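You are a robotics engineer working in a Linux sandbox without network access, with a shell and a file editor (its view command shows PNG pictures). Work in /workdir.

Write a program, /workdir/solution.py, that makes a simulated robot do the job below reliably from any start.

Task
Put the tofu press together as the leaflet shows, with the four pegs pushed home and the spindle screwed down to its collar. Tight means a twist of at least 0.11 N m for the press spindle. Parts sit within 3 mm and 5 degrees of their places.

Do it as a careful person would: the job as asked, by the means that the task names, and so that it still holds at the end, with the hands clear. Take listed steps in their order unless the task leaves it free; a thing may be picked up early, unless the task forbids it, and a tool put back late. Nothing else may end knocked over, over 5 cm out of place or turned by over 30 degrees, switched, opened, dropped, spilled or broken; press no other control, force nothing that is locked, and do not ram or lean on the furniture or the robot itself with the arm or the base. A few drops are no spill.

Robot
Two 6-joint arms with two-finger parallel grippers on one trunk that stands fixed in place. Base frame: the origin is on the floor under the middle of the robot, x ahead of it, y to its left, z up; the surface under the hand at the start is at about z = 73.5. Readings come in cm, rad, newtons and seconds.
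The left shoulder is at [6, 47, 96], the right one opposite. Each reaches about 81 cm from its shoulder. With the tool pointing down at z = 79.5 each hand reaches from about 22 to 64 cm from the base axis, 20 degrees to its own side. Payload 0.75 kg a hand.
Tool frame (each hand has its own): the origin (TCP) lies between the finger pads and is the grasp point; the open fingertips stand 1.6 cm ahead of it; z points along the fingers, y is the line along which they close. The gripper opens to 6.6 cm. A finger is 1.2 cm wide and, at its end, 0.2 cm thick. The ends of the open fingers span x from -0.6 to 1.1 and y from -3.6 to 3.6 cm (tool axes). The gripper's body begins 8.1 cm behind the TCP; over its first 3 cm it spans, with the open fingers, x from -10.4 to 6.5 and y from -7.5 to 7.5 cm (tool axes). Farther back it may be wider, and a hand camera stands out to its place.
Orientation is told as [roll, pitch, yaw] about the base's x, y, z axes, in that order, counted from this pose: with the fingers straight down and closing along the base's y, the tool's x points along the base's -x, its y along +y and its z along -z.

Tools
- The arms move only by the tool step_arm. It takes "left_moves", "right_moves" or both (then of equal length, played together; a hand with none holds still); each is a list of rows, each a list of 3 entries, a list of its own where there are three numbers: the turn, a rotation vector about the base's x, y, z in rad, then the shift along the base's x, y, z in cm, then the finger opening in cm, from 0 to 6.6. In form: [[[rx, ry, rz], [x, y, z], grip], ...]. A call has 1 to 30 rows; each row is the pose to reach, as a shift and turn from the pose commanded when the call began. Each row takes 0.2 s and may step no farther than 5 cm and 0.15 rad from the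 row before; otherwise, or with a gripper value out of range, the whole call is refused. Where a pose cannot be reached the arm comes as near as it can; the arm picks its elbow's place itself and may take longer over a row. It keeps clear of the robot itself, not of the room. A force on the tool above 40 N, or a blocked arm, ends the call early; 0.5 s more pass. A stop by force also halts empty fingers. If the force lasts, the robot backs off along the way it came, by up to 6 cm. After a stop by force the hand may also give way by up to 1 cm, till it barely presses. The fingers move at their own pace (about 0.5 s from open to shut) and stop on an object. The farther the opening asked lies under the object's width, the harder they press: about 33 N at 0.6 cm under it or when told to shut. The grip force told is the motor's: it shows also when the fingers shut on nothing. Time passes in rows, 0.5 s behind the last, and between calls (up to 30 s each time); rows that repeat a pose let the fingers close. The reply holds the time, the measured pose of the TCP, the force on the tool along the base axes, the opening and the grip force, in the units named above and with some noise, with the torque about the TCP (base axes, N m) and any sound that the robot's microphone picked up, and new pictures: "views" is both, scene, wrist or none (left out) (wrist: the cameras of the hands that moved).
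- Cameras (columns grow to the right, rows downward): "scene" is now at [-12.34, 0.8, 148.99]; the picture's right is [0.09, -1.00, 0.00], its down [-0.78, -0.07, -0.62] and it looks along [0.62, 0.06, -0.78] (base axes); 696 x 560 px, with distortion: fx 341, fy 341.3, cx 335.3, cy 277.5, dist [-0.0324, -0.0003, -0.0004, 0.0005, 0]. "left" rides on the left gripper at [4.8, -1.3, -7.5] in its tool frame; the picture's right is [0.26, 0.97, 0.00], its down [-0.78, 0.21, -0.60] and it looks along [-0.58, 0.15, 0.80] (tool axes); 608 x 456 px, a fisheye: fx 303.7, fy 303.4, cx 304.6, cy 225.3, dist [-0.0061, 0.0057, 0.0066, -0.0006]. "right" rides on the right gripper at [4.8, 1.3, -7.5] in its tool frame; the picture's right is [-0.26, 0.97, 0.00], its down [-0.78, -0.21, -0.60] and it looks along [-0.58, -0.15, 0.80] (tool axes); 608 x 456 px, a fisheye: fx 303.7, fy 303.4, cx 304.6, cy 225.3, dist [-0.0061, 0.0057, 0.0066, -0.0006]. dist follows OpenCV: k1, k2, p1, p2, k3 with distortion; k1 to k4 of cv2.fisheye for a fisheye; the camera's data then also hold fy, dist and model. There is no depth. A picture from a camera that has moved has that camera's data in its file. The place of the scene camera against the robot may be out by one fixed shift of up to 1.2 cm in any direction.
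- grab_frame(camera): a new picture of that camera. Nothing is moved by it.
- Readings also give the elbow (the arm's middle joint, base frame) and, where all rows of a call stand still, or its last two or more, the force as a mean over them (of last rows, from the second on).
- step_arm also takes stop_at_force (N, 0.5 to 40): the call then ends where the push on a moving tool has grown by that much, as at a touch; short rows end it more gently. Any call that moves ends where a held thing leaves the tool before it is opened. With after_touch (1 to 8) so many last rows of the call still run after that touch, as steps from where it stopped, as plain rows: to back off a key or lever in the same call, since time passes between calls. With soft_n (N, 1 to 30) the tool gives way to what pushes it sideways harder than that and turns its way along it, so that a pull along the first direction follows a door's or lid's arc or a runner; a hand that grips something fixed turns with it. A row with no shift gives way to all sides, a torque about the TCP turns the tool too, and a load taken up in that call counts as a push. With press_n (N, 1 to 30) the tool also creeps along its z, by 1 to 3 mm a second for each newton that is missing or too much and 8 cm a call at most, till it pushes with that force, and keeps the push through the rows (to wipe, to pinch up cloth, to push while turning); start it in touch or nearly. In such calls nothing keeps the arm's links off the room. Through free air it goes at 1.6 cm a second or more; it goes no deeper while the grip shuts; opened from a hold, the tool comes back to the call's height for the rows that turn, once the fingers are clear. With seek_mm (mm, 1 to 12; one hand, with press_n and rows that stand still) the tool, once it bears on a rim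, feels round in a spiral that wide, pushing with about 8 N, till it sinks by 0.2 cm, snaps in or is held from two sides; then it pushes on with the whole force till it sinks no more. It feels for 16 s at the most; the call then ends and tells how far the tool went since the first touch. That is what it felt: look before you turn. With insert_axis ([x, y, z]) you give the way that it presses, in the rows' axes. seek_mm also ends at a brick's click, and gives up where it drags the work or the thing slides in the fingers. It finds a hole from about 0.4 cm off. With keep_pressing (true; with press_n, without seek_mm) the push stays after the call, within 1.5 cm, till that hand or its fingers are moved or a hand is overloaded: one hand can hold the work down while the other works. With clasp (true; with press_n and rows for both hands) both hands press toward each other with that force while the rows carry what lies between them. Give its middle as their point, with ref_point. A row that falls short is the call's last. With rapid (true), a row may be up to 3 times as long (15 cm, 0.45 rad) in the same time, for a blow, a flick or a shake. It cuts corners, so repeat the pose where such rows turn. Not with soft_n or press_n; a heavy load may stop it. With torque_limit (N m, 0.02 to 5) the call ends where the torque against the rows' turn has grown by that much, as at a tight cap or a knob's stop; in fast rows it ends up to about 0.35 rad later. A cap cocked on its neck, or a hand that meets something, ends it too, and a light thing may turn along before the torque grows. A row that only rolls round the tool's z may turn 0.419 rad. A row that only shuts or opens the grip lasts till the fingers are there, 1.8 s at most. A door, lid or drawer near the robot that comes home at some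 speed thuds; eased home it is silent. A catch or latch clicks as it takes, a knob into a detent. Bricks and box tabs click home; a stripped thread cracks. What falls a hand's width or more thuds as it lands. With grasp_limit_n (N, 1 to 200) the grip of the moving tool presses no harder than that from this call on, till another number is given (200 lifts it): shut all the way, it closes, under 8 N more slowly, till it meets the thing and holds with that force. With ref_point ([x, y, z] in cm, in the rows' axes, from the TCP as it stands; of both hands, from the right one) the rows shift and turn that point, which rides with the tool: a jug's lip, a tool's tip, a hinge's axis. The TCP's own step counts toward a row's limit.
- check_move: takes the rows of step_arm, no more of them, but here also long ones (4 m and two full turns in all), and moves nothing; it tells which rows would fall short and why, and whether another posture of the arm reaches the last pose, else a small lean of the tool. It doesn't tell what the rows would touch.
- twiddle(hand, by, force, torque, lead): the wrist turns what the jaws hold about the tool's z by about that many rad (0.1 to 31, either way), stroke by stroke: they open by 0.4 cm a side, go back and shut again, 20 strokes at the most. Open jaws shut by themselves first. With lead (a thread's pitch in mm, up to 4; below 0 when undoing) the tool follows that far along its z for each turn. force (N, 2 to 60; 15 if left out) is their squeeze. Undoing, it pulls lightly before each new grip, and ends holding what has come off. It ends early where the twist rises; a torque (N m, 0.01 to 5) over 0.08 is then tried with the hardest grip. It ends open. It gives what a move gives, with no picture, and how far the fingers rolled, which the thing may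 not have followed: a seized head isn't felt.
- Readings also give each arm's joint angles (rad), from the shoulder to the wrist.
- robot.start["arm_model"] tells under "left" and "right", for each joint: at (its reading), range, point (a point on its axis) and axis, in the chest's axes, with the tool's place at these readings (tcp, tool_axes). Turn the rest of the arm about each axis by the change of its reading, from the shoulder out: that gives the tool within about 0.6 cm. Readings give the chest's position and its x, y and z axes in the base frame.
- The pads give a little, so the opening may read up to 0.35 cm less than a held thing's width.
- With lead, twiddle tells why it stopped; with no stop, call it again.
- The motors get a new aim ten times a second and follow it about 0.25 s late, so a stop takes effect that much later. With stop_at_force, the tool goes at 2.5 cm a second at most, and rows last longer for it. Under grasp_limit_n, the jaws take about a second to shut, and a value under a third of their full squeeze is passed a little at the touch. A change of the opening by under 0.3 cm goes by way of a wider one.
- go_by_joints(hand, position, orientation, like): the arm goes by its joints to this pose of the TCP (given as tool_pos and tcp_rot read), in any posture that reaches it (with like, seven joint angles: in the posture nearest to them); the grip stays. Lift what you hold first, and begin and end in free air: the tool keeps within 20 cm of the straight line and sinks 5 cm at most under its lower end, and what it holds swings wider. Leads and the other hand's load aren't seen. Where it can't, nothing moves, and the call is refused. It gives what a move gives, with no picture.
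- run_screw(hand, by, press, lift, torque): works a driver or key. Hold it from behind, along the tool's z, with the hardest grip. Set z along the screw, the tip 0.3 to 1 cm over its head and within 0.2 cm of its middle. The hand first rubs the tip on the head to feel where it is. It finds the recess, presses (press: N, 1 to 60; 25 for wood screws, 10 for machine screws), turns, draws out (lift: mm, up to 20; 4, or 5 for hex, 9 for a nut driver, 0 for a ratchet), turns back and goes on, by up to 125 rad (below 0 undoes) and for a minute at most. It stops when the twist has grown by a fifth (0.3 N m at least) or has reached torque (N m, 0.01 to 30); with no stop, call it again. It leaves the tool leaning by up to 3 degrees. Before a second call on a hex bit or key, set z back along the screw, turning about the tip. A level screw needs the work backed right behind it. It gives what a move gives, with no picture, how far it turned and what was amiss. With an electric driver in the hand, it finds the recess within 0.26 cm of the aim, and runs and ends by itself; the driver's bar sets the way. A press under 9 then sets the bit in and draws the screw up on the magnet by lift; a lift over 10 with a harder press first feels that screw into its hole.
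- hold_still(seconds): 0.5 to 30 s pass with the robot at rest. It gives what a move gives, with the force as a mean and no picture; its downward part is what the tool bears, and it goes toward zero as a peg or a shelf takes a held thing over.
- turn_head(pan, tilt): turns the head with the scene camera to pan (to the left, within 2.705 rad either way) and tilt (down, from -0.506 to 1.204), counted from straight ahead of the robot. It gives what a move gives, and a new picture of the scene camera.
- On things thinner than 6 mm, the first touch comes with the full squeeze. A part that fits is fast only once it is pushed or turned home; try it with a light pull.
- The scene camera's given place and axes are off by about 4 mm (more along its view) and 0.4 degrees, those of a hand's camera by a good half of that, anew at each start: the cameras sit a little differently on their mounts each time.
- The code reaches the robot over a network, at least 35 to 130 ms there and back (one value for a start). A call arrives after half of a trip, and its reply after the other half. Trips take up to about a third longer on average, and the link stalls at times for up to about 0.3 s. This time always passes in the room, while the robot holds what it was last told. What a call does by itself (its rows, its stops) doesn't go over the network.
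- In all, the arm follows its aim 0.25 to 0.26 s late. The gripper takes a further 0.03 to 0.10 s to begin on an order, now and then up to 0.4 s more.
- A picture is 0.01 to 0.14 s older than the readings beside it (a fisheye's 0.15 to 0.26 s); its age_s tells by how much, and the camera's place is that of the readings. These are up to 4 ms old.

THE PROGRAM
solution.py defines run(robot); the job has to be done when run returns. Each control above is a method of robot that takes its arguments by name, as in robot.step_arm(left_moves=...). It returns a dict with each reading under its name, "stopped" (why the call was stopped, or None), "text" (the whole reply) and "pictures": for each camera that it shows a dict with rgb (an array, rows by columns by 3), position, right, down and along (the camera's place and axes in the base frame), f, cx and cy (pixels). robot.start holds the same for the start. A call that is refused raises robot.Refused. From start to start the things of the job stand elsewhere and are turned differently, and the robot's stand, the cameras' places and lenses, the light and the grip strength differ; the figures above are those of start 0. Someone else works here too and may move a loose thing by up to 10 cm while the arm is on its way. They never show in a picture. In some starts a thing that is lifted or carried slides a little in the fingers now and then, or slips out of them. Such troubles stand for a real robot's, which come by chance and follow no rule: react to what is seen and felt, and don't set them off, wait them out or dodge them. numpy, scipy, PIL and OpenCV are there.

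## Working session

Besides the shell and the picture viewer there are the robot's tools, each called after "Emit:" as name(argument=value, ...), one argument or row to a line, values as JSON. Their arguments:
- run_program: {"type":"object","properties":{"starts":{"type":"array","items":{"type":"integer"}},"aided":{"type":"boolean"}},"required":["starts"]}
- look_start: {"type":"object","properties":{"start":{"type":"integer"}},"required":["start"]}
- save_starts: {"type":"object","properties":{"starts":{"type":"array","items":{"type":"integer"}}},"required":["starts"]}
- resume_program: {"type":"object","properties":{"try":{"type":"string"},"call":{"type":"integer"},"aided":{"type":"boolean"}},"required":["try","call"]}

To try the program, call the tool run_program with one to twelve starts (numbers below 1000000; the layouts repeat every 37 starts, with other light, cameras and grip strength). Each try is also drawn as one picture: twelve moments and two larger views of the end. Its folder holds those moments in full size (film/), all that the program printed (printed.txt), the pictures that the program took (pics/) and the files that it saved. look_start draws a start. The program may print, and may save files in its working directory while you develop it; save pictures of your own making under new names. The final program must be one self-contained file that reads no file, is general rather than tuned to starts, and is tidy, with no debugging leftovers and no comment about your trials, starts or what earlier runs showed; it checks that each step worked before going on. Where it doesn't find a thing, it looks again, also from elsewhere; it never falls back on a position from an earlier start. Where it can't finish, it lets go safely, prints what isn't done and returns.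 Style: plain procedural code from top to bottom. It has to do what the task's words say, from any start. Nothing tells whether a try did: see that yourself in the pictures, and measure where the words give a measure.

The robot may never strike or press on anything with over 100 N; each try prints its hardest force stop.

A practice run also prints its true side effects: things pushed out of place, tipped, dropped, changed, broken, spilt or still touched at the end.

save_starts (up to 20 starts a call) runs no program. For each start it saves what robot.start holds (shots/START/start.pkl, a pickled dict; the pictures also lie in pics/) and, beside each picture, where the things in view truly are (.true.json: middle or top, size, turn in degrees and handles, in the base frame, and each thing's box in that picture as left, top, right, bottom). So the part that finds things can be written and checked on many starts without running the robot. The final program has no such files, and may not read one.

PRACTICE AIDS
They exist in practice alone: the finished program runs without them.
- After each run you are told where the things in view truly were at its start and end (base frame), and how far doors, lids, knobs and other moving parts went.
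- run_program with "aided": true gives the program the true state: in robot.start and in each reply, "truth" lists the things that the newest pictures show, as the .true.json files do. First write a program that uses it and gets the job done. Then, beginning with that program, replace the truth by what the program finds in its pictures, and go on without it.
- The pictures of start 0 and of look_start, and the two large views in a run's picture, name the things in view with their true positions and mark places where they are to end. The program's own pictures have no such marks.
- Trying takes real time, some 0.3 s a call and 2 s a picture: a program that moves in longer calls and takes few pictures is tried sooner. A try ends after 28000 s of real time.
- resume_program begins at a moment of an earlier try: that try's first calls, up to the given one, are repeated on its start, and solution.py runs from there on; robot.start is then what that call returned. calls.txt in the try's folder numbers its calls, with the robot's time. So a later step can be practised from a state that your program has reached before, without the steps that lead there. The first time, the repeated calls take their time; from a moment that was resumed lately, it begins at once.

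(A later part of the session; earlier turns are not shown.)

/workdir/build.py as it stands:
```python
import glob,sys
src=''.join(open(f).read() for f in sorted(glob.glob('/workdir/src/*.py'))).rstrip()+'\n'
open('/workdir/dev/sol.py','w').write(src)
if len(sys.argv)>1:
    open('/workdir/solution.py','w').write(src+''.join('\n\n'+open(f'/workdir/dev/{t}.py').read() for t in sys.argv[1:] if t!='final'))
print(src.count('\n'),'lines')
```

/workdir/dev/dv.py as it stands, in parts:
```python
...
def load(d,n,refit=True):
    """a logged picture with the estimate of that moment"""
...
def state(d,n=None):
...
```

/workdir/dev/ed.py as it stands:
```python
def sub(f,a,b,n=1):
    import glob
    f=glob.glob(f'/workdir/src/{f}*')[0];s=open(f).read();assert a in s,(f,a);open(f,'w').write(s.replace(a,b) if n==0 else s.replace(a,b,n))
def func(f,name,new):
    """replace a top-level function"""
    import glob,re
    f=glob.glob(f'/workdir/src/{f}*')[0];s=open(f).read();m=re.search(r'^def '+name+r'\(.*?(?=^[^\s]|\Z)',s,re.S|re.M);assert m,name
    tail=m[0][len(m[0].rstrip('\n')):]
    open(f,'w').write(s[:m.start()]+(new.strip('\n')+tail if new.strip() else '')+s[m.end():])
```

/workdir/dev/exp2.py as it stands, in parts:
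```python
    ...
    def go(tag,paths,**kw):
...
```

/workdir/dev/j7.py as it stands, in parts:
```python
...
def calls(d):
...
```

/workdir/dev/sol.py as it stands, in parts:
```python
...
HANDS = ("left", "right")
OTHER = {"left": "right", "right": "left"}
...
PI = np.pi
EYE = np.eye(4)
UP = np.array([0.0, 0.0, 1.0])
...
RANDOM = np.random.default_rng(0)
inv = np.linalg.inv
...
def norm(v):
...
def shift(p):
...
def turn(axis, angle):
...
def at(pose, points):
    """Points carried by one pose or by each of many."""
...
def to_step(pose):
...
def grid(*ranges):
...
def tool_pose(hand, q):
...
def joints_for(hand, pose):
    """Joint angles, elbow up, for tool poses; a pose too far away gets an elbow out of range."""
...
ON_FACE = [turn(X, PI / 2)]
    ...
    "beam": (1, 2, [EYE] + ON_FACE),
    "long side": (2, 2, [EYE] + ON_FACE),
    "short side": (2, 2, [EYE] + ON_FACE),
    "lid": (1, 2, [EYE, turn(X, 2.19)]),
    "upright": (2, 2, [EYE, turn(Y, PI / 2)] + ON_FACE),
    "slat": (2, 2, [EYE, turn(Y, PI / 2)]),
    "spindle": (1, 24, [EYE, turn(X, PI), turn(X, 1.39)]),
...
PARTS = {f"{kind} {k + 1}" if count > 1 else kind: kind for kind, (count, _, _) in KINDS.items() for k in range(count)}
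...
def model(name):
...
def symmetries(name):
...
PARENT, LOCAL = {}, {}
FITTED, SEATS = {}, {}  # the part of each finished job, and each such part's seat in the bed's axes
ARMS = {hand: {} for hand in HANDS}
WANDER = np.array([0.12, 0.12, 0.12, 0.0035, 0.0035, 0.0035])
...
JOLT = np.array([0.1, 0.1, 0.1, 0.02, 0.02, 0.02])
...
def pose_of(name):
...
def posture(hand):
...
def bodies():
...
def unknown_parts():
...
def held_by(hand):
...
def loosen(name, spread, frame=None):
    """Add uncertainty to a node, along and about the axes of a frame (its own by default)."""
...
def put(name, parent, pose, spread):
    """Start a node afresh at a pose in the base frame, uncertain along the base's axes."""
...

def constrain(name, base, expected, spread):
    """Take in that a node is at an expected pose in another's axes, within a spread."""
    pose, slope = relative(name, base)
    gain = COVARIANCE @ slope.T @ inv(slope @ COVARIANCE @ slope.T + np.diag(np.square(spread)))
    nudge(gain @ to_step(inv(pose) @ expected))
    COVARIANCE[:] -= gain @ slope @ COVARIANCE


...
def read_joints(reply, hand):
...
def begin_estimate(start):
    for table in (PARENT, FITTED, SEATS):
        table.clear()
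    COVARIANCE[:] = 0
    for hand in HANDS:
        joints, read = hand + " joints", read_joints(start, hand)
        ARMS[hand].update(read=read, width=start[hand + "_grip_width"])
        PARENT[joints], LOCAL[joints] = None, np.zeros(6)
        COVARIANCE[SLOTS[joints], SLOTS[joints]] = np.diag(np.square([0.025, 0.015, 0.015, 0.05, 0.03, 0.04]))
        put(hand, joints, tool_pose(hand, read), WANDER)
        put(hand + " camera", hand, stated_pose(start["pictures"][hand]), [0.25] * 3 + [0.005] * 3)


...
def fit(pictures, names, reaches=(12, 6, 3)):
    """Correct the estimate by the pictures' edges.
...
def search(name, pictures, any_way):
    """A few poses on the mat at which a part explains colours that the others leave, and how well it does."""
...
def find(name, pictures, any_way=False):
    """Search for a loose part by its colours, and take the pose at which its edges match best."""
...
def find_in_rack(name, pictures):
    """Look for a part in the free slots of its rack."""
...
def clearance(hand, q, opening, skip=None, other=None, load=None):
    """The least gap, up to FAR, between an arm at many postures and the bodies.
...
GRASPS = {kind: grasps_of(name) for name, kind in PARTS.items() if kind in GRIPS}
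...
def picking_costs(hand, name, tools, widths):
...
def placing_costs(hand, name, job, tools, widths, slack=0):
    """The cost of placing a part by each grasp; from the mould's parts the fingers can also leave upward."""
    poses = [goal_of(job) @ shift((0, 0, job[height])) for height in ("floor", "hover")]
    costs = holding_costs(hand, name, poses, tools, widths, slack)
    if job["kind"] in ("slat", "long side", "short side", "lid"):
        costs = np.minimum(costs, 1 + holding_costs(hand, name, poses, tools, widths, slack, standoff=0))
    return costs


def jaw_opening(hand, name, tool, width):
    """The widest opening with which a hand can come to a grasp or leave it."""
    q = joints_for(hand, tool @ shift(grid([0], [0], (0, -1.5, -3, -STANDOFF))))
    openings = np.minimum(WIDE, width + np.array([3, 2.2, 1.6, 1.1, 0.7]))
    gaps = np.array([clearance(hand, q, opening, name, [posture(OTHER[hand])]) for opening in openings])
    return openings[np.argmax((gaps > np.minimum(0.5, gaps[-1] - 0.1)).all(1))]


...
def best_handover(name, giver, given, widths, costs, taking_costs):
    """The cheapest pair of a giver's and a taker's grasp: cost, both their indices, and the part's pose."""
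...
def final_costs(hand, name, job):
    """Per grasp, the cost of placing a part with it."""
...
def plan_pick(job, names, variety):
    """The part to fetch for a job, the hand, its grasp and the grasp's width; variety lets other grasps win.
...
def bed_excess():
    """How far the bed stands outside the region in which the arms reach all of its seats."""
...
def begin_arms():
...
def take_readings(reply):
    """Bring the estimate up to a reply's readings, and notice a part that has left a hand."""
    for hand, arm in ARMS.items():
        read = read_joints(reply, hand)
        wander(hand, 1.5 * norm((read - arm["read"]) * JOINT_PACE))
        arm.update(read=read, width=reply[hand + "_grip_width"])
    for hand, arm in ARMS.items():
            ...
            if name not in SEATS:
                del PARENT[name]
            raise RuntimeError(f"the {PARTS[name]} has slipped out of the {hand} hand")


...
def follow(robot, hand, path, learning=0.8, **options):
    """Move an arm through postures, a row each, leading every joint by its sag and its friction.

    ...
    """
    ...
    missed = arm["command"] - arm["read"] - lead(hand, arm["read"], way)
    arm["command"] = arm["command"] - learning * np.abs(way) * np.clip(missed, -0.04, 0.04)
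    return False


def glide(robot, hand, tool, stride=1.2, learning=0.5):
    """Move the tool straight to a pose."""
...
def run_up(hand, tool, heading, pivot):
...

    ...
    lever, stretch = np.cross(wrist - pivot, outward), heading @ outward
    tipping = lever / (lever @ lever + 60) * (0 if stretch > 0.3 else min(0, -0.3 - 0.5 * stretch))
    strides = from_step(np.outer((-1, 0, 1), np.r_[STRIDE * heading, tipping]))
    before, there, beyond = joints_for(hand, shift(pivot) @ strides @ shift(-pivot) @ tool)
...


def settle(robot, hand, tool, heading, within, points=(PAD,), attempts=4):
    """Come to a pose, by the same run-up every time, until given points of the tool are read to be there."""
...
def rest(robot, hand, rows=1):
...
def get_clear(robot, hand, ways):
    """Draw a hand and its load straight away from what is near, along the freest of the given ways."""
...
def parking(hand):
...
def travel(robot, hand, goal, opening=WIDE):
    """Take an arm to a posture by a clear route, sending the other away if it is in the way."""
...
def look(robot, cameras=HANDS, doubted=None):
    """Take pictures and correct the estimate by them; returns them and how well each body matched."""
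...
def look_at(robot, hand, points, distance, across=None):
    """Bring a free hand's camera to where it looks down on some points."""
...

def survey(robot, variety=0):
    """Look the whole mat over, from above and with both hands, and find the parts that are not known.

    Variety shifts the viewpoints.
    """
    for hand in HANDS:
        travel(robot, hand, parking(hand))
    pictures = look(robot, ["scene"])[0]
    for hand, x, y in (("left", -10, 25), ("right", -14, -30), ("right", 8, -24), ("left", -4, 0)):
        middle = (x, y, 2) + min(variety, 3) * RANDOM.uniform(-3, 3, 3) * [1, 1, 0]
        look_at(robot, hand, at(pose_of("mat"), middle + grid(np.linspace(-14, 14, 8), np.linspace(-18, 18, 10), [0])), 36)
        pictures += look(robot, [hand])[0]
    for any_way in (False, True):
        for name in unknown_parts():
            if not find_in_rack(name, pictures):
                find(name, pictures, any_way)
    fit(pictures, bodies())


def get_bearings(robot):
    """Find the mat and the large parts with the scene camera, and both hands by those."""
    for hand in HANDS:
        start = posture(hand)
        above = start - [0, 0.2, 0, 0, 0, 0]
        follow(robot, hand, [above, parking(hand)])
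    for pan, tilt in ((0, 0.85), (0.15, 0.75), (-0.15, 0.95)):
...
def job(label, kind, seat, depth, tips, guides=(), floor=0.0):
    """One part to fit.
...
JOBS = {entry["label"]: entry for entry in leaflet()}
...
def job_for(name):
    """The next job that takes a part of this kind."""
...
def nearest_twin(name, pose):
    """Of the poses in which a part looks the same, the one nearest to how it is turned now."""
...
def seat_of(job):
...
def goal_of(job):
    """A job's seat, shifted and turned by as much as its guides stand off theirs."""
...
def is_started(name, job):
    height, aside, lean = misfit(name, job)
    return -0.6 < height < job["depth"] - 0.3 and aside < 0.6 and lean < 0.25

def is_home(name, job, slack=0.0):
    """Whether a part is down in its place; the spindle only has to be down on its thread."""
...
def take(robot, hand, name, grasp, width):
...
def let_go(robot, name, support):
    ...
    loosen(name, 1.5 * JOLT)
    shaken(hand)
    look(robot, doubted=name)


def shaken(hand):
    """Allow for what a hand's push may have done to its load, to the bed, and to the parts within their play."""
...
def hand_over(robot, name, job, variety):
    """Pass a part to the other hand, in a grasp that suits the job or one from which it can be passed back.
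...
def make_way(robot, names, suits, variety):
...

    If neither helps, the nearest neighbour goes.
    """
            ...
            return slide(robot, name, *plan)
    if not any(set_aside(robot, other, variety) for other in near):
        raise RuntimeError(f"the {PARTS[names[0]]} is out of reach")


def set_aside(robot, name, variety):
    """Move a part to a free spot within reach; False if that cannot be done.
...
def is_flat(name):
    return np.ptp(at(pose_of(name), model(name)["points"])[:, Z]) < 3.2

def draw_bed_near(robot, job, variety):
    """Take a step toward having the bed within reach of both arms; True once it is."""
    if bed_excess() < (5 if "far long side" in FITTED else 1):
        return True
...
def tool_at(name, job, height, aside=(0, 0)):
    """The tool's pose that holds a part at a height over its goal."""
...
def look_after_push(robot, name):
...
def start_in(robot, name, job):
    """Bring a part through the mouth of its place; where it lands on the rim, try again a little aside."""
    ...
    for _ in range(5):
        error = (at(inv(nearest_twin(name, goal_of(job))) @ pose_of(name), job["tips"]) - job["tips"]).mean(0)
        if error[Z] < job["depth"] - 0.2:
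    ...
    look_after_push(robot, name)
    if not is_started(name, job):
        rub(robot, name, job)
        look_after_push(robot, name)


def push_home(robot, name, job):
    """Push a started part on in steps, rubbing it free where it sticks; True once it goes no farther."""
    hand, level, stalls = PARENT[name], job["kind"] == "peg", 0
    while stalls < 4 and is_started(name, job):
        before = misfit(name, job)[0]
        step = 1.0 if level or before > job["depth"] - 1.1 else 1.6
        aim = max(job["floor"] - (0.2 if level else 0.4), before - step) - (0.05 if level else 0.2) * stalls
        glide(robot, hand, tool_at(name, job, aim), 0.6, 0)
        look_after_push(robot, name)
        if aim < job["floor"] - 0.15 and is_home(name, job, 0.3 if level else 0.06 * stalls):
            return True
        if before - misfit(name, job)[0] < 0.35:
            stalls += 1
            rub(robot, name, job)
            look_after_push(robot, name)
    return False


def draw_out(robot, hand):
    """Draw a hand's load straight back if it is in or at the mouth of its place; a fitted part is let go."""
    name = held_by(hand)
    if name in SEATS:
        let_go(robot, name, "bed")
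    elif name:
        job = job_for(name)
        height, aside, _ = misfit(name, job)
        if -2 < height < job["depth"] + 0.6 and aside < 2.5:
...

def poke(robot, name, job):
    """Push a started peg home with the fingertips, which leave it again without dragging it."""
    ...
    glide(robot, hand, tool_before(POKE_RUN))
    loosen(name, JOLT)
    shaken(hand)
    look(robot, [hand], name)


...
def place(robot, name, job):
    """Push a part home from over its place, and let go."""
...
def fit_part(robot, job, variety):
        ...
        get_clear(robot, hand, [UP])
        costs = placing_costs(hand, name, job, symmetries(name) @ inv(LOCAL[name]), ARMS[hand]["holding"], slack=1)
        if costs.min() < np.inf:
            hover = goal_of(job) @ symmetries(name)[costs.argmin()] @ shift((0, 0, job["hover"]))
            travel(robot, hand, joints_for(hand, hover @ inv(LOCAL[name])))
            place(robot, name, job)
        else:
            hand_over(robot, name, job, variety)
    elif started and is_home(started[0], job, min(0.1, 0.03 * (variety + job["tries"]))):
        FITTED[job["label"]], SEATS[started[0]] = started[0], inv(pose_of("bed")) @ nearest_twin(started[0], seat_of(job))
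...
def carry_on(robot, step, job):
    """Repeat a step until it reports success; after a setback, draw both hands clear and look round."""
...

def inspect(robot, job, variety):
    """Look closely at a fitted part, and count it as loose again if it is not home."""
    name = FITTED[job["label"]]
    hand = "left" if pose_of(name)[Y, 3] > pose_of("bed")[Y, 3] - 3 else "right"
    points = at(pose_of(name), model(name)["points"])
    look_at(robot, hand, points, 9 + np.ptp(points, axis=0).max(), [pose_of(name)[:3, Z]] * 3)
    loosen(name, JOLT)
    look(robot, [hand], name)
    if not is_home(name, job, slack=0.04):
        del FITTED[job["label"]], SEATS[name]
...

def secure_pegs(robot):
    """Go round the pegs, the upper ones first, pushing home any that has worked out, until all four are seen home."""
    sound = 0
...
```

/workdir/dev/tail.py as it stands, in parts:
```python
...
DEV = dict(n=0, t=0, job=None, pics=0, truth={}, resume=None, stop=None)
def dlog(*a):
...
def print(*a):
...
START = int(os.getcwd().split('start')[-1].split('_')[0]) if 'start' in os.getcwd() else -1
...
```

```bash
cd /workdir/dev; cat > l1.py <<'E'
from dv import *
st=pickle.load(open('/workdir/shots/1/start.pkl','rb'))
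for x,y,a in [(48,2.5,0),(48,7.5,0),(48,12.5,0),(49,5,6),(50,2,6),(51,-2,5),(51,-1,16),(53,2.5,0),(53,6,0),(53,7.5,0),(45,3,0),(46,0,0)]:
    begin_estimate(st);begin_arms();put('mat',None,shift((56.5,2.5,74.7)),JOLT);put('bed','mat',shift((x,y,74.7))@turn(Z,np.radians(90+a)),JOLT)
    o=f'{x},{y},{a} ex{bed_excess():.1f} '
    for l,j in JOBS.items():
        n=next(n for n in PARTS if PARTS[n]==j['kind'] and n not in PARENT);put(n,'mat',shift((20,0,0)),JOLT)
        tools,w,p=GRASPS[j['kind']];c={h:placing_costs(h,n,j,tools,w)+p for h in HANDS};h=min(c,key=lambda h:c[h].min());s,g=np.unravel_index(c[h].argmin(),c[h].shape)
        q=joints_for(h,goal_of(j)@shift((0,0,j['depth']+.5))@tools[s,g])
        o+=f" {j['kind'][:2]}:{h[0]}{q[2]:.2f}/{c[h].min():.1f}" if q[2]<1.0 or c[h].min()>2 else ' .'
        put(n,'bed',seat_of(j),JOLT);FITTED[l]=n
    print(o)
E
python l1.py
```

```text
48,2.5,0 ex-1.3  . . . . . sl:r0.95/1.0 lo:l0.72/0.9 lo:r0.91/0.2 . . li:l0.69/1.1 bl:l0.96/0.3 be:l0.86/0.3 . . .
48,7.5,0 ex-3.6  . . . . . . lo:l0.82/0.3 . . . li:l0.92/0.3 bl:l0.94/0.3 be:l0.91/0.2 . . sp:l0.98/0.1
48,12.5,0 ex-1.5  . up:r0.82/0.2 . . . . lo:l0.90/0.2 . . . . . be:l0.96/0.1 . . sp:l0.93/0.1
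49,5,6 ex-3.4  . . . . . sl:l0.89/1.0 lo:l0.81/0.5 . . . li:l0.84/0.6 . be:l1.00/0.3 . . .
50,2,6 ex-1.1  . . . . . sl:r0.93/1.0 lo:l0.75/1.6 lo:l0.82/0.2 . . li:l0.84/1.6 bl:l0.82/0.3 be:l0.80/0.4 . . sp:r0.93/0.1
51,-2,5 ex2.2  . . . . . . lo:l0.20/inf lo:r1.00/0.2 . . li:r0.88/1.7 bl:l0.78/0.4 be:r0.89/0.5 . . .
51,-1,16 ex-0.5  . . . . . . lo:l0.83/1.6 lo:l0.81/0.1 . . li:r0.92/1.7 bl:l0.92/0.3 be:l0.85/0.4 . . .
53,2.5,0 ex3.1  . . . . . sl:r0.84/1.3 lo:l0.20/inf lo:l0.91/0.2 . . li:l0.94/1.8 bl:l0.88/0.4 be:l0.87/0.5 . . .
53,6,0 ex1.5  . up:r0.92/0.2 . . . sl:l0.83/1.0 lo:l0.66/3.0 lo:l0.91/0.2 . sh:r0.81/0.9 li:l0.77/1.7 bl:l0.81/0.3 be:l0.84/0.4 . . sp:l0.91/0.1
53,7.5,0 ex0.9  . up:r0.81/0.2 . . . sl:l0.94/1.0 lo:l0.73/2.1 lo:l0.99/0.2 . sh:l0.81/0.9 li:l0.75/1.6 bl:l0.90/0.3 be:l0.91/0.4 . . sp:l0.99/0.1
45,3,0 ex-2.5  . . . . . . lo:l0.78/0.3 . . . li:l0.83/0.2 bl:l0.85/0.3 be:l0.85/0.1 . . sp:l0.88/0.1
46,0,0 ex-1.7  . . . . . . lo:r0.73/0.9 lo:l0.95/0.2 . . li:r0.81/1.5 bl:r0.93/0.3 be:l0.85/0.3 . . sp:l0.96/0.1
```

```bash
cd /workdir/dev; cat > l2.py <<'E'
from dv import *
import glob,re
from j7 import calls
R=[]
for f in sorted(glob.glob('/workdir/runs/01[13]*/log.txt')):
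    d=f.split('/')[-2];C={c['n']:c for c in calls(d)} if not isinstance(calls(d),dict) else calls(d);cur=[];job=''
    for l in list(open(f))+['0 0 JOB x x']:
        w=l.split()
        if len(w)<4 or not w[0].isdigit(): continue
        if w[2]=='JOB':
            if len(cur)>2:
                a=np.array(cur[1:]);R.append((d[9:],job,len(cur),*np.median(a[:,1:],0),np.sqrt((a[1:,0]**2).mean())))
            cur=[];job=' '.join(w[4:])
        if w[2]=='line_up.settle':
            e=np.array(re.search(r' e\[([^\]]*)\]',l)[1].split(),float);h={'l':'left','r':'right'}[w[3]]
            cur.append((norm(e),*read_joints(C[int(w[0])]['r'],h)))
A=np.array([r[2:] for r in R])
for k,name in ((3,'elbow'),(5,'q5')):
    for lo,hi in zip((0,.65,.75,.85,1,1.3,1.6),(.65,.75,.85,1,1.3,1.6,3)):
        m=(A[:,k]>=lo)&(A[:,k]<hi)
        if m.any(): print(name,lo,m.sum(),'n%.1f'%A[m,0].mean(),np.percentile(A[m,-1],(25,50,75,100)).round(2))
for r in sorted(R,key=lambda r:-r[-1])[:12]: print(r[:3],np.round(r[3:],2))
E
python l2.py 2>&1 | tail -27
```

```text
elbow 0 10 n19.5 [0.2  0.25 0.43 8.64]
elbow 0.65 14 n15.7 [0.16 0.21 0.28 0.38]
elbow 0.75 11 n6.2 [0.16 0.19 0.24 0.3 ]
elbow 0.85 24 n7.5 [0.1  0.16 0.2  0.43]
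elbow 1 49 n8.6 [0.1  0.12 0.16 0.43]
elbow 1.3 22 n13.2 [0.12 0.15 0.16 0.23]
elbow 1.6 18 n6.9 [0.08 0.1  0.13 0.17]
q5 0 21 n9.1 [0.09 0.14 0.17 0.43]
q5 0.65 17 n9.6 [0.09 0.12 0.14 0.43]
q5 0.75 25 n7.4 [0.09 0.12 0.15 0.3 ]
q5 0.85 30 n12.3 [0.13 0.15 0.21 0.28]
q5 1 48 n11.0 [0.12 0.18 0.24 0.7 ]
q5 1.3 7 n8.4 [0.09 0.15 0.2  8.64]
('63', 'right slat', 26) [ 0.89  1.09  0.37 -0.14  1.5  -2.33  8.64]
('73', 'right short side', 13) [ 0.99  1.13  0.44 -0.68  1.24 -2.07  0.7 ]
('53', 'lower right peg', 41) [-1.09  0.96  1.08  0.33  0.52  1.77  0.43]
('56', 'spindle', 7) [ 0.93  0.7   0.93 -0.43  0.68  0.54  0.43]
('56', 'far long side', 25) [-0.56  1.16  0.47 -0.41  1.25 -2.13  0.43]
('66', 'left upright', 22) [ 1.11  1.08  0.47 -0.74  1.01  1.08  0.42]
('55', 'right upright', 4) [ 0.55  0.85  0.92  0.72  1.07 -1.25  0.42]
('59', 'far long side', 16) [-0.62  1.03  0.72 -0.47  1.12 -2.06  0.38]
('42', 'lid', 12) [-0.77  0.98  0.69 -0.32  1.03  0.71  0.35]
('49', 'far long side', 4) [-0.64  1.05  0.7  -0.41  1.12 -2.06  0.32]
('58', 'block', 4) [ 1.04  1.03  0.75 -0.85  0.83  1.15  0.3 ]
('42', 'lower right peg', 9) [-1.12  1.09  0.94  0.83  0.36  0.99  0.29]
```

```bash
cd /workdir/dev; python - <<'E' 2>&1 | tail -12
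from j7 import calls
for d,a,b in (('011_start42',610,613),('013_start37',420,421),('013_start38',383,385)):
    C=calls(d);C=C if isinstance(C,dict) else {c['n']:c for c in C}
    h='right' if '38' in d else 'left'
    print(d,[(n,C[n]['r'][h+'_tool_pos'],C[n]['r'][h+'_grip_width']) for n in range(a,b+1)])
E
python sm.py 013_start78 | cut -c1-260
```

```text
011_start42 [(610, [33.77, 0.35, 79.27], 2.75), (611, [33.73, 0.45, 82.26], 2.75), (612, [33.77, 0.35, 82.43], 2.75), (613, [39.7, -5.69, 93.49], 0.0)]
013_start37 [(420, [46.47, 43.26, 80.2], 0.99), (421, [46.52, 43.3, 84.27], 0.0)]
013_start38 [(383, [65.41, -21.25, 75.72], 4.49), (384, [65.59, -21.22, 82.08], 4.49), (385, [67.23, -15.48, 91.19], 0.0)]
== 013_start78

25 t43 dra making room: Gl10 SLIDbed
77 t148 fet upright 2: Gr79
99 t184 fet slat 1: Gr0 Gr19 Gr30
166 t296 fet spindle: Gr60
188 t330 fit left upright: Gr70 Gl81=5.95 ...0.4 S3.04 P2.05 P0.51 P0.06 =0.09 
247 t400 fit right upright: Gr30=6.04 .....0.1 S2.81 P1.81 P0.29 P0.04 =0.04 
291 t444 fit lower left peg: Gr0 Gl40=7.29 ..0.8 S4.04 P3.04 P2.07 P1.02 P0.05 P0.04 =0.04 
356 t520 fit lower right peg: Gr0 Gl70=6.98 ...1.0 S4.32 ~r3.96 P3.04 P2.06 P1.14 P0.26 P0.02 =0.05 
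428 t609 fit left slat: Gr0 Gr10 Gl39=3.59 .....0.9 .0.3 S0.41 P0.05 =0.02 
506 t704 fit right slat: SLIDslat Gr40=3.19 ..0.3 S0.45 P0.04 =0.02 
567 t789 fit far long side: Gl20=3.18 ....0.3 S0.20 P0.02 =0.02 
603 t833 fit near long side: Gl10=2.79 ...0.4 S0.14 P-0.00 =0.01 
640 t884 fit left short side: Gl20=8.50 .....1.0 .0.2 S5.41 P4.44 P2.67 P0.92 P0.03 =0.03 
691 t929 fit right short side: Gl59 Gr39=8.09 ...0.4 S5.43 P4.44 P2.83 P1.35 P0.10 =0.03 
753 t1013 fit lid: Gl19=7.14 ..0.5 S3.86 P2.99 P1.21 P0.04 C0.06 C0.06 C0.05 C0.06 =0.06 
812 t1072 fit block: Gr29=3.64 ....0.5 ..0.3 S0.32 P0.10 =0.06 
854 t1124 fit beam: Gl49=7.09 ....0.1 S4.00 P3.14 P1.58 P0.17 P0.12 =0.11 
904 t1181 fit upper left peg: Gr0 Gl71=6.29 ...0.9 ...0.8 S3.23 P2.19 P1.19 P0.21 P0.01 =0.08 
971 t1254 fit upper right peg: Gr0 Gl57=6.30 ...0.6 ..0.2 S3.75 ~r3.41 P2.62 P1.80 P1.04 P0.20 P-0.04 =0.12 
1045 t1340 fit spindle: Gr50=7.44 ...0.4 S4.69 P3.60 P2.04 P2.04 =2.02 
1089 t1386 tig spindle: Gl30T1.88  Gl29T1.84  Gl29T1.79  Gl29T1.70  Gl30T1.62  Gl29T1.54  Gl29T1.47  Gl29T1.37  Gl29T1.27  Gl29T1.20  Gl29T1.11  Gl29T1.05  Gl29T0.92  Gl29T0.86  Gl29T0.75  Gl29T0.68  Gl29T0.61  Gl29T0.49  Gl29T0.43 
1274 t1686 tig spindle: Gl30T0.32  Gl29T0.23  Gl29T0.20  Gl29T0.11  Gl29T0.04  Gl30T!0.02  Gl29T!0.00 
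1394 t1908 wit withdrawing: !The press is put together. END 16 wall 3597 cpu 231
```

```bash
cd /workdir/dev; python - <<'E' 2>&1 | tail -32
from dv import *
state('013_start73',542);j=JOBS['right short side'];n=[n for n in PARTS if 'short' in n and n not in SEATS][0]
print(n,pose_of('bed')[:3,3],bed_excess(),[LOCAL[h+' joints'] for h in HANDS])
tools,w,p=GRASPS['short side']
for h in HANDS:
    c=placing_costs(h,n,j,tools,w)+p;pk=picking_costs(h,n,tools,w).min(0)
    for k in np.argsort(c,axis=None)[:4]:
        s,g=np.unravel_index(k,c.shape);print(h,c[s,g].round(2),pk[g].round(2),tools[s,g][:3,3],tools[s,g][:3,2],joints_for(h,goal_of(j)@shift((0,0,6.55))@tools[s,g]))
for k in (575,583,590):
    load('013_start73',k);print(k,posture('right'),ARMS['right']['read'],inv(LOCAL[n])[:3,3],inv(LOCAL[n])[:3,2],to_step(LOCAL['right']),pose_of('bed')[:3,3])
E
```

```text
short side 1 [53.106  7.799 74.755] 0.9287201031032666 [array([ 0.023, -0.004,  0.006, -0.034,  0.018, -0.055]), array([-0.028, -0.018,  0.02 ,  0.097, -0.024, -0.009])]
left 1.04 inf [-0.615  0.     5.067] [ 0.643 -0.    -0.766] [-0.936  0.911  0.861  0.654  1.015  1.95 ]
left 1.04 inf [-0.615 -0.     5.067] [ 0.643  0.    -0.766] [-0.936  0.911  0.861  0.654  1.015  1.95 ]
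left 1.24 inf [-0.156  0.     5.452] [ 0.643 -0.    -0.766] [-0.93   0.921  0.827  0.644  1.03  -1.169]
left 1.24 inf [-0.156  0.     5.452] [ 0.643  0.    -0.766] [-0.93   0.921  0.827  0.644  1.03  -1.169]
right 2.28 inf [-0.615 -0.     5.067] [ 0.643  0.    -0.766] [ 0.962  1.043  0.602 -0.623  1.135 -2.017]
right 2.28 inf [-0.615  0.     5.067] [ 0.643 -0.    -0.766] [ 0.962  1.043  0.602 -0.623  1.135 -2.017]
right 3.36 inf [-0.156  0.     5.452] [ 0.643 -0.    -0.766] [ 0.956  1.065  0.547 -0.612  1.158  1.097]
right 3.36 inf [-0.156  0.     5.452] [ 0.643  0.    -0.766] [ 0.956  1.065  0.547 -0.612  1.158  1.097]
575 [ 0.958  1.025  0.582 -0.604  1.155 -2.051] [ 0.986  1.074  0.496 -0.697  1.208 -2.063] [0.592 0.021 4.976] [-0.624 -0.001 -0.781] [-0.285  0.232 -0.041  0.002 -0.003  0.003] [53.137  7.884 74.76 ]
583 [ 0.962  1.053  0.604 -0.596  1.142 -2.025] [ 0.99   1.101  0.519 -0.688  1.194 -2.037] [ 0.596 -0.009  4.82 ] [-0.624  0.003 -0.781] [-0.276  0.27  -0.026  0.001 -0.003  0.003] [53.131  7.901 74.764]
590 [ 0.956  1.065  0.568 -0.593  1.164 -2.05 ] [ 0.984  1.12   0.469 -0.684  1.223 -2.067] [ 0.573 -0.012  4.829] [-0.62   0.004 -0.784] [-0.273  0.285 -0.048  0.002 -0.002  0.003] [53.133  7.911 74.764]
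```

```bash
cd /workdir/dev; cat > e_tmp.py <<'E'
from ed import *
func('70','misfit','''
def tip_errors(name, job):
    """Where a part's tips are, counted from where they are to end, in the axes of its goal."""
    return at(inv(nearest_twin(name, goal_of(job))) @ pose_of(name), job["tips"]) - job["tips"]


def misfit(name, job):
    """How high a part stands over its goal, how far its tips are off sideways, and how far it leans."""
    off = tip_errors(name, job)
    return off[:, Z].mean(), norm(off[:, :2]).max(), np.arccos(np.clip(goal_of(job)[:3, Z] @ pose_of(name)[:3, Z], -1, 1))
''')
sub('70','return -0.6 < height < job','return -1.5 < height < job')
func('70','rub','''
def rub(robot, name, job, aside=(0, 0)):
    """Move a part round in a small spiral while it bears lightly on what stops it."""
    hand, height, share = PARENT[name], misfit(name, job)[0] - 0.45, np.linspace(0, 1, 20)[1:, None]
    spiral = 0.3 * np.minimum(share / 0.75, (1 - share) / 0.25) ** 0.7 * np.c_[np.cos(17 * share), np.sin(17 * share)]
    follow(robot, hand, joints_for(hand, np.array([tool_at(name, job, height, spot) for spot in spiral + aside])), 0)
''')
sub('70','''error = (at(inv(nearest_twin(name, goal_of(job))) @ pose_of(name), job["tips"]) - job["tips"]).mean(0)''','error = tip_errors(name, job).mean(0)')
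func('70','push_home','''
def push_home(robot, name, job):
    """Push a started part on in steps, rubbing it free where it sticks; True if it can then be let go.

    That is so when it is home, when the hand itself has met something, or when it sticks deep in.
    """
    hand, level, stalls, aside = PARENT[name], job["kind"] == "peg", 0, np.zeros(2)
    while stalls < 4 and is_started(name, job):
        before = misfit(name, job)[0]
        step = 1.0 if level or before > job["depth"] - 1.1 else 1.6
        aim = max(job["floor"] - (0.2 if level else 0.4), before - step) - (0.05 if level else 0.1) * stalls
        glide(robot, hand, tool_at(name, job, aim, aside), 0.6, 0)
        look_after_push(robot, name)
        if aim < job["floor"] - 0.15 and is_home(name, job, 0.3 if level else 0.1 + 0.06 * stalls):
            return True
        error = tip_errors(name, job).mean(0)
        if not level:
            aside = np.clip(aside - 0.7 * (error - error.clip(-0.08, 0.08))[:2], -0.4, 0.4)
        if before - error[Z] < 0.35:
            if clearance(hand, posture(hand), ARMS[hand]["width"], name) < -0.05:
                return is_started(name, job)
            stalls += 1
            rub(robot, name, job, aside)
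            look_after_push(robot, name)
    return is_started(name, job) and misfit(name, job)[0] < 0.4 * job["depth"]
''')
sub('70','''def poke(robot, name, job):''','''def look_closely(robot, name):
    """Look at a part on the bed from nearby and square to the way it goes in."""
    hand = "left" if pose_of(name)[Y, 3] > pose_of("bed")[Y, 3] - 3 else "right"
    points = at(pose_of(name), model(name)["points"])
    look_at(robot, hand, points, 9 + np.ptp(points, axis=0).max(), [pose_of(name)[:3, Z]] * 3)
    loosen(name, JOLT)
    look(robot, [hand], name)


def poke(robot, name, job):''')
sub('70','''    loosen(name, JOLT)
    shaken(hand)
    look(robot, [hand], name)
''','''    shaken(hand)
    look_closely(robot, name)
''')
sub('70','''        if not is_started(name, job):
            start_in(robot, name, job)
''','''        if not is_started(name, job):
            if hover_pose(name, job) is None:
                raise RuntimeError("it has slid too far in the fingers")
            start_in(robot, name, job)
''')
sub('70','''        costs = placing_costs(hand, name, job, symmetries(name) @ inv(LOCAL[name]), ARMS[hand]["holding"], slack=1)
        if costs.min() < np.inf:
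            hover = goal_of(job) @ symmetries(name)[costs.argmin()] @ shift((0, 0, job["hover"]))
            travel(robot, hand, joints_for(hand, hover @ inv(LOCAL[name])))
            place(robot, name, job)
        else:
            hand_over(robot, name, job, variety)
''','''        hover = hover_pose(name, job)
        if hover is None:
            hand_over(robot, name, job, variety)
        else:
            travel(robot, hand, joints_for(hand, hover))
            place(robot, name, job)
''')
sub('50','''def jaw_opening(''','''def hover_pose(name, job):
    """The tool's pose from which a held part is best placed; None if its grasp does not allow that."""
    hand, tools = PARENT[name], symmetries(name) @ inv(LOCAL[name])
    costs = placing_costs(hand, name, job, tools, ARMS[hand]["holding"], slack=1)
    return goal_of(job) @ shift((0, 0, job["hover"])) @ tools[costs.argmin()] if costs.min() < np.inf else None


def jaw_opening(''')
sub('50','''    poses = [goal_of(job) @ shift((0, 0, job[height])) for height in ("floor", "hover")]
''','''    poses = goal_of(job) @ shift([(0, 0, job["floor"] + 0.1 * slack * job["depth"]), (0, 0, job["hover"])])
''')
func('70','inspect','''
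def inspect(robot, job, variety):
    """Look closely at a fitted part, and count it as loose again if it is not home."""
    name = FITTED[job["label"]]
    look_closely(robot, name)
    if not is_home(name, job, slack=0.04):
        del FITTED[job["label"]], SEATS[name]
    return True
''')
func('70','secure_pegs','''
def secure_pegs(robot, job, variety):
    """Go round the pegs, the upper ones first, pushing home any that has worked out, until all four are seen home."""
    sound = 0
    for peg in 3 * [entry for entry in JOBS.values() if entry["kind"] == "peg"][::-1]:
        name, sound = FITTED[peg["label"]], sound + 1
        look_closely(robot, name)
        for slack in (0.04, 0.08):
            if is_started(name, peg) and not is_home(name, peg, slack + 0.02 * variety):
                poke(robot, name, peg)
                sound = 1
        if sound == 4:
            break
    return True
''')
sub('70','            secure_pegs(robot)\n','            carry_on(robot, secure_pegs, dict(label="securing the pegs"))\n')
sub('70','''(5 if "far long side" in FITTED else 1)''','''(5 if "far long side" in FITTED else 1 if FITTED else 0)''')
sub('70','''    if not any(set_aside(robot, other, variety) for other in near):
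        raise RuntimeError(f"the {PARTS[names[0]]} is out of reach")
''','''    if near[variety:]:
        set_aside(robot, near[variety], variety)
    raise RuntimeError(f"the {PARTS[names[0]]} is out of reach")
''')
sub('70','If neither helps, the nearest neighbour goes.','If neither helps, the neighbours go one by one, the nearest first.')
sub('70','''    return np.ptp(at(pose_of(name), model(name)["points"])[:, Z]) < 3.2''','''    return len(symmetries(name)) == 2 and np.ptp(at(pose_of(name), model(name)["points"])[:, Z]) < 3.2''')
sub('60','''    tipping = lever / (lever @ lever + 60) * (0 if stretch > 0.3 else min(0, -0.3 - 0.5 * stretch))
''','''    least = 0.3 * min(1, joints_for(hand, tool)[2] - 0.2)
    tipping = lever / (lever @ lever + 60) * (0 if stretch > least else min(0, -least - 0.5 * stretch))
''')
sub('60','np.clip(missed, -0.04, 0.04)','missed / max(1, np.abs(missed).max() / 0.06)')
E
python e_tmp.py; cd ..; python build.py; cat dev/exp2.py | head -50
```

```text
2325 lines
def run(robot):
    import pickle,os
    S=int(os.getcwd().split('start')[-1])//37
    begin_estimate(robot.start); begin_arms()
    Q={'left':np.array([-0.25,0.6,0.8,0.3,1.4,0.3]),'right':np.array([0.35,0.85,0.69,1.46,0.78,1.53])}
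    for h in HANDS: follow(robot,h,[posture(h)-[0,.2,0,0,0,0],parking(h),Q[h]])
    out=[]
    def go(tag,paths,**kw):
        C={}
        for h in HANDS:
            a=ARMS[h];last=a['read'];way=np.zeros(6);cs=[]
            for w in paths[h]:
                m=np.abs(w-last)>.0012;way=np.where(m,np.sign(w-last),way);last=np.where(m,w,last);cs.append(w+SAG+BAND*way)
            if row_count(h,a['command'],cs[0],4.9,.145)>1: cs[0]=(cs[0]+a['command'])/2
            C[h]=np.array(cs)
        try: r=send(robot,C,**kw)
        except robot.Refused as e: out.append(('refused',str(e)));return
        out.append((tag,{h:paths[h][-1] for h in HANDS},{k:v for k,v in r.items() if k!='pictures'})); pickle.dump(out,open('exp.pkl','wb'))
    def stage(h,k,dz,rad,least=.005):
        T=tool_pose(h,Q[h]);tip=T[:3,3]-[0,0,6];w=T[:3,3]-20*T[:3,2];r=unit(w-shoulder(h));ax=np.cross(w-tip,r);om=ax*rad/(ax@ax+60)
        f=lambda k:joints_for(h,shift(tip+[0,0,dz*k])@from_step(np.r_[0,0,0,-k*om])@shift(-tip)@T)
        if k<=0: return f(k)
        d=f(0)-f(1);return f(0)-k*np.copysign(np.maximum(np.abs(d),least),d+1e-5)
    V={0:[('V0',[1,1,0],[-.33,-.66,-1],1,0,{}),('V1',[2,2,1,0],[-1],1,.3,{})],
       1:[('V2',[2,2,1,0],[-1],1,.55,{}),('V3',[2,2,1.9,1,0],[-.5,-1],1,.55,{})],
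       2:[('V4',[2,2,1,0],[-1],1,-.3,{}),('V5',[2,2,1,0],[-1],.5,.55,{})],
       3:[('V6',[2,2,1,0],[-1],.7,.4,dict(stop_at_force=40))],
       4:[('V8',[2,2,1,0,0,0],[-1,-1,-1],.7,.55,{}),('V9',[1,1,0],[-1],.7,.55,{})]}[S]
    for tag,a,b,dz,rad,kw in V:
        for i in range(16):
            go(tag+'h',{h:[stage(h,k,dz,rad) for k in a] for h in HANDS},**kw)
            go(tag+'i',{h:[stage(h,k,dz,rad) for k in b] for h in HANDS},**kw)
    if S==3:
        for step in (.01,.03,.08,.2):
            go('pre',{h:[stage(h,k,.7,.4) for k in (2,2,1,0)] for h in HANDS})
            for i in range(12):
                C={h:(ARMS[h]['command']+step*(stage(h,0,.7,.4)-stage(h,1,.7,.4)))[None] for h in HANDS};r=send(robot,C)
                out.append(('inch%g'%step,{h:C[h][0] for h in HANDS},{k:v for k,v in r.items() if k!='pictures'}))
    pickle.dump(out,open('exp.pkl','wb'))
```

```bash
cd /workdir/dev; cat > e_tmp.py <<'E'
from ed import *
sub('30','''ARMS = {hand''','''LOST = {}  # where each part that has gone missing was last
ARMS = {hand''')
sub('30','(PARENT, FITTED, SEATS)','(PARENT, FITTED, SEATS, LOST)')
sub('30','''def constrain(''','''def lose(name):
    LOST[name] = pose_of(name)[:3, 3]
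    del PARENT[name]


def constrain(''')
sub('60','''                del PARENT[name]
''','''                lose(name)
''')
sub('70','''        del PARENT[name]
''','''        lose(name)
''')
func('65','survey','''
def survey(robot, variety=0):
    """Look the whole mat over, from above and with both hands, and find the parts that are not known.

    The place where a part has gone missing is also looked at from two sides. Variety shifts the viewpoints.
    """
    for hand in HANDS:
        travel(robot, hand, parking(hand))
    pictures, patch = look(robot, ["scene"])[0], grid(np.linspace(-14, 14, 8), np.linspace(-18, 18, 10), [2])
    for hand, x, y in (("left", -10, 25), ("right", -14, -30), ("right", 8, -24), ("left", -4, 0)):
        middle = (x, y, 0) + min(variety, 3) * RANDOM.uniform(-3, 3, 3) * [1, 1, 0]
        look_at(robot, hand, at(pose_of("mat"), middle + patch), 36)
        pictures += look(robot, [hand])[0]
    for spot in [np.r_[LOST[name][:2], pose_of("mat")[Z, 3]] for name in unknown_parts() if name in LOST]:
        hand, lines = "left" if spot[Y] > 0 else "right", [UP, UP]
        for _ in range(2):
            look_at(robot, hand, spot + 0.6 * patch, 25, lines)
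            pictures += look(robot, [hand])[0]
            lines += 2 * [spot - pose_of(hand + " camera")[:3, 3]]
    for any_way in (False, True):
        for name in unknown_parts():
            if not find_in_rack(name, pictures):
                find(name, pictures, any_way)
    fit(pictures, bodies())
''')
sub('20','''"long side": (2, 2, [EYE] + ON_FACE)''','''"long side": (2, 2, [EYE, turn(X, PI)] + ON_FACE)''')
sub('20','''"short side": (2, 2, [EYE] + ON_FACE)''','''"short side": (2, 2, [EYE, turn(X, PI)] + ON_FACE)''')
sub('20','''"slat": (2, 2, [EYE, turn(Y, PI / 2)])''','''"slat": (2, 2, [EYE, turn(Y, PI / 2)] + ON_FACE)''')
E
python e_tmp.py
cat > cap.py <<'E'
_send = send
def send(robot, *a, **k):
    if DEV['t'] > 2400 or time.process_time() > 600: raise SystemError('time')
    return _send(robot, *a, **k)
E
cat > drop.py <<'E'
DROP = dict(left=None)
_rows_for = rows_for
def rows_for(hand, commands):
    rows = _rows_for(hand, commands)
    if held_by(hand) and DROP['left'] is not None:
        last = np.zeros(3)
        for k, r in enumerate(rows):
            DROP['left'] -= norm(np.array(r[1]) - last); last = np.array(r[1])
            if DROP['left'] < 0:
                DROP['cut'] = (hand, commands[:k + 3])
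                rows = rows[:k + 3]
                for r in rows[k:]: r[2] = min(6.6, ARMS[hand]['width'] + 1.0)
                break
    return rows
_send2 = send
def send(robot, hand, commands, **k):
    o = _send2(robot, hand, commands, **k)
    if DROP.get('cut'):
        ARMS[hand]['command'] = DROP.pop('cut')[1][-1]; DROP['left'] = None; ARMS[hand]['grip'] = min(6.6, ARMS[hand]['width'] + 0.5)
        dlog('DROP', held_by(hand), pose_of(held_by(hand))[:3, 3]); lose(held_by(hand)); raise RuntimeError('slipped out (injected)')
    return o
def assemble(robot):
    rng = np.random.default_rng(START)
    if START == 0:
        for q in ([0.96, 0.7, 0.6, -0.6, 1.45, -2.02], [0.96, 0.75, 0.5, -0.6, 1.5, -2.02], [0.96, 0.65, 0.72, -0.6, 1.4, -2.02]):
            q = np.array(q); travel(robot, 'right', q); dlog('JOB stretch', q[2])
            for _ in range(3): settle(robot, 'right', tool_pose('right', q), -UP, 0)
    for name in ['upright 1', 'peg 1', 'slat 1', 'long side 1', 'upright 2', 'lid', 'short side 1', 'block', 'beam', 'peg 3', 'spindle', 'slat 2']:
        if name not in PARENT: continue
        job = job_for(name); DEV['job'] = job['label']; dlog('JOB drop', name)
        try:
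            pick = plan_pick(job, [name], 0)
            if not pick: continue
            take(robot, *pick); hand = pick[0]
            DROP['left'] = rng.uniform(2, 24)
            get_clear(robot, hand, [UP]); hover = hover_pose(name, job)
            if hover is None:
                taken, pose = best_handover(name, hand, inv(LOCAL[name])[None], [ARMS[hand]["holding"]], np.zeros(1), final_costs(OTHER[hand], name, job))[2:]
                hover = pose @ inv(LOCAL[name])
            travel(robot, hand, joints_for(hand, hover))
            DROP['left'] = -1; rest(robot, hand, 3)
        except Exception as e:
            dlog('PRINT', repr(e))
        try:
            for hand in HANDS: get_clear(robot, hand, [-pose_of(hand)[:3, Z], UP])
            dlog('JOB search', name); survey(robot); dlog('FOUND', name, name in PARENT)
        except Exception as e:
            dlog('PRINT', repr(e))
    return False
E
cd ..; python build.py tail cap drop
```

```text
2337 lines
```

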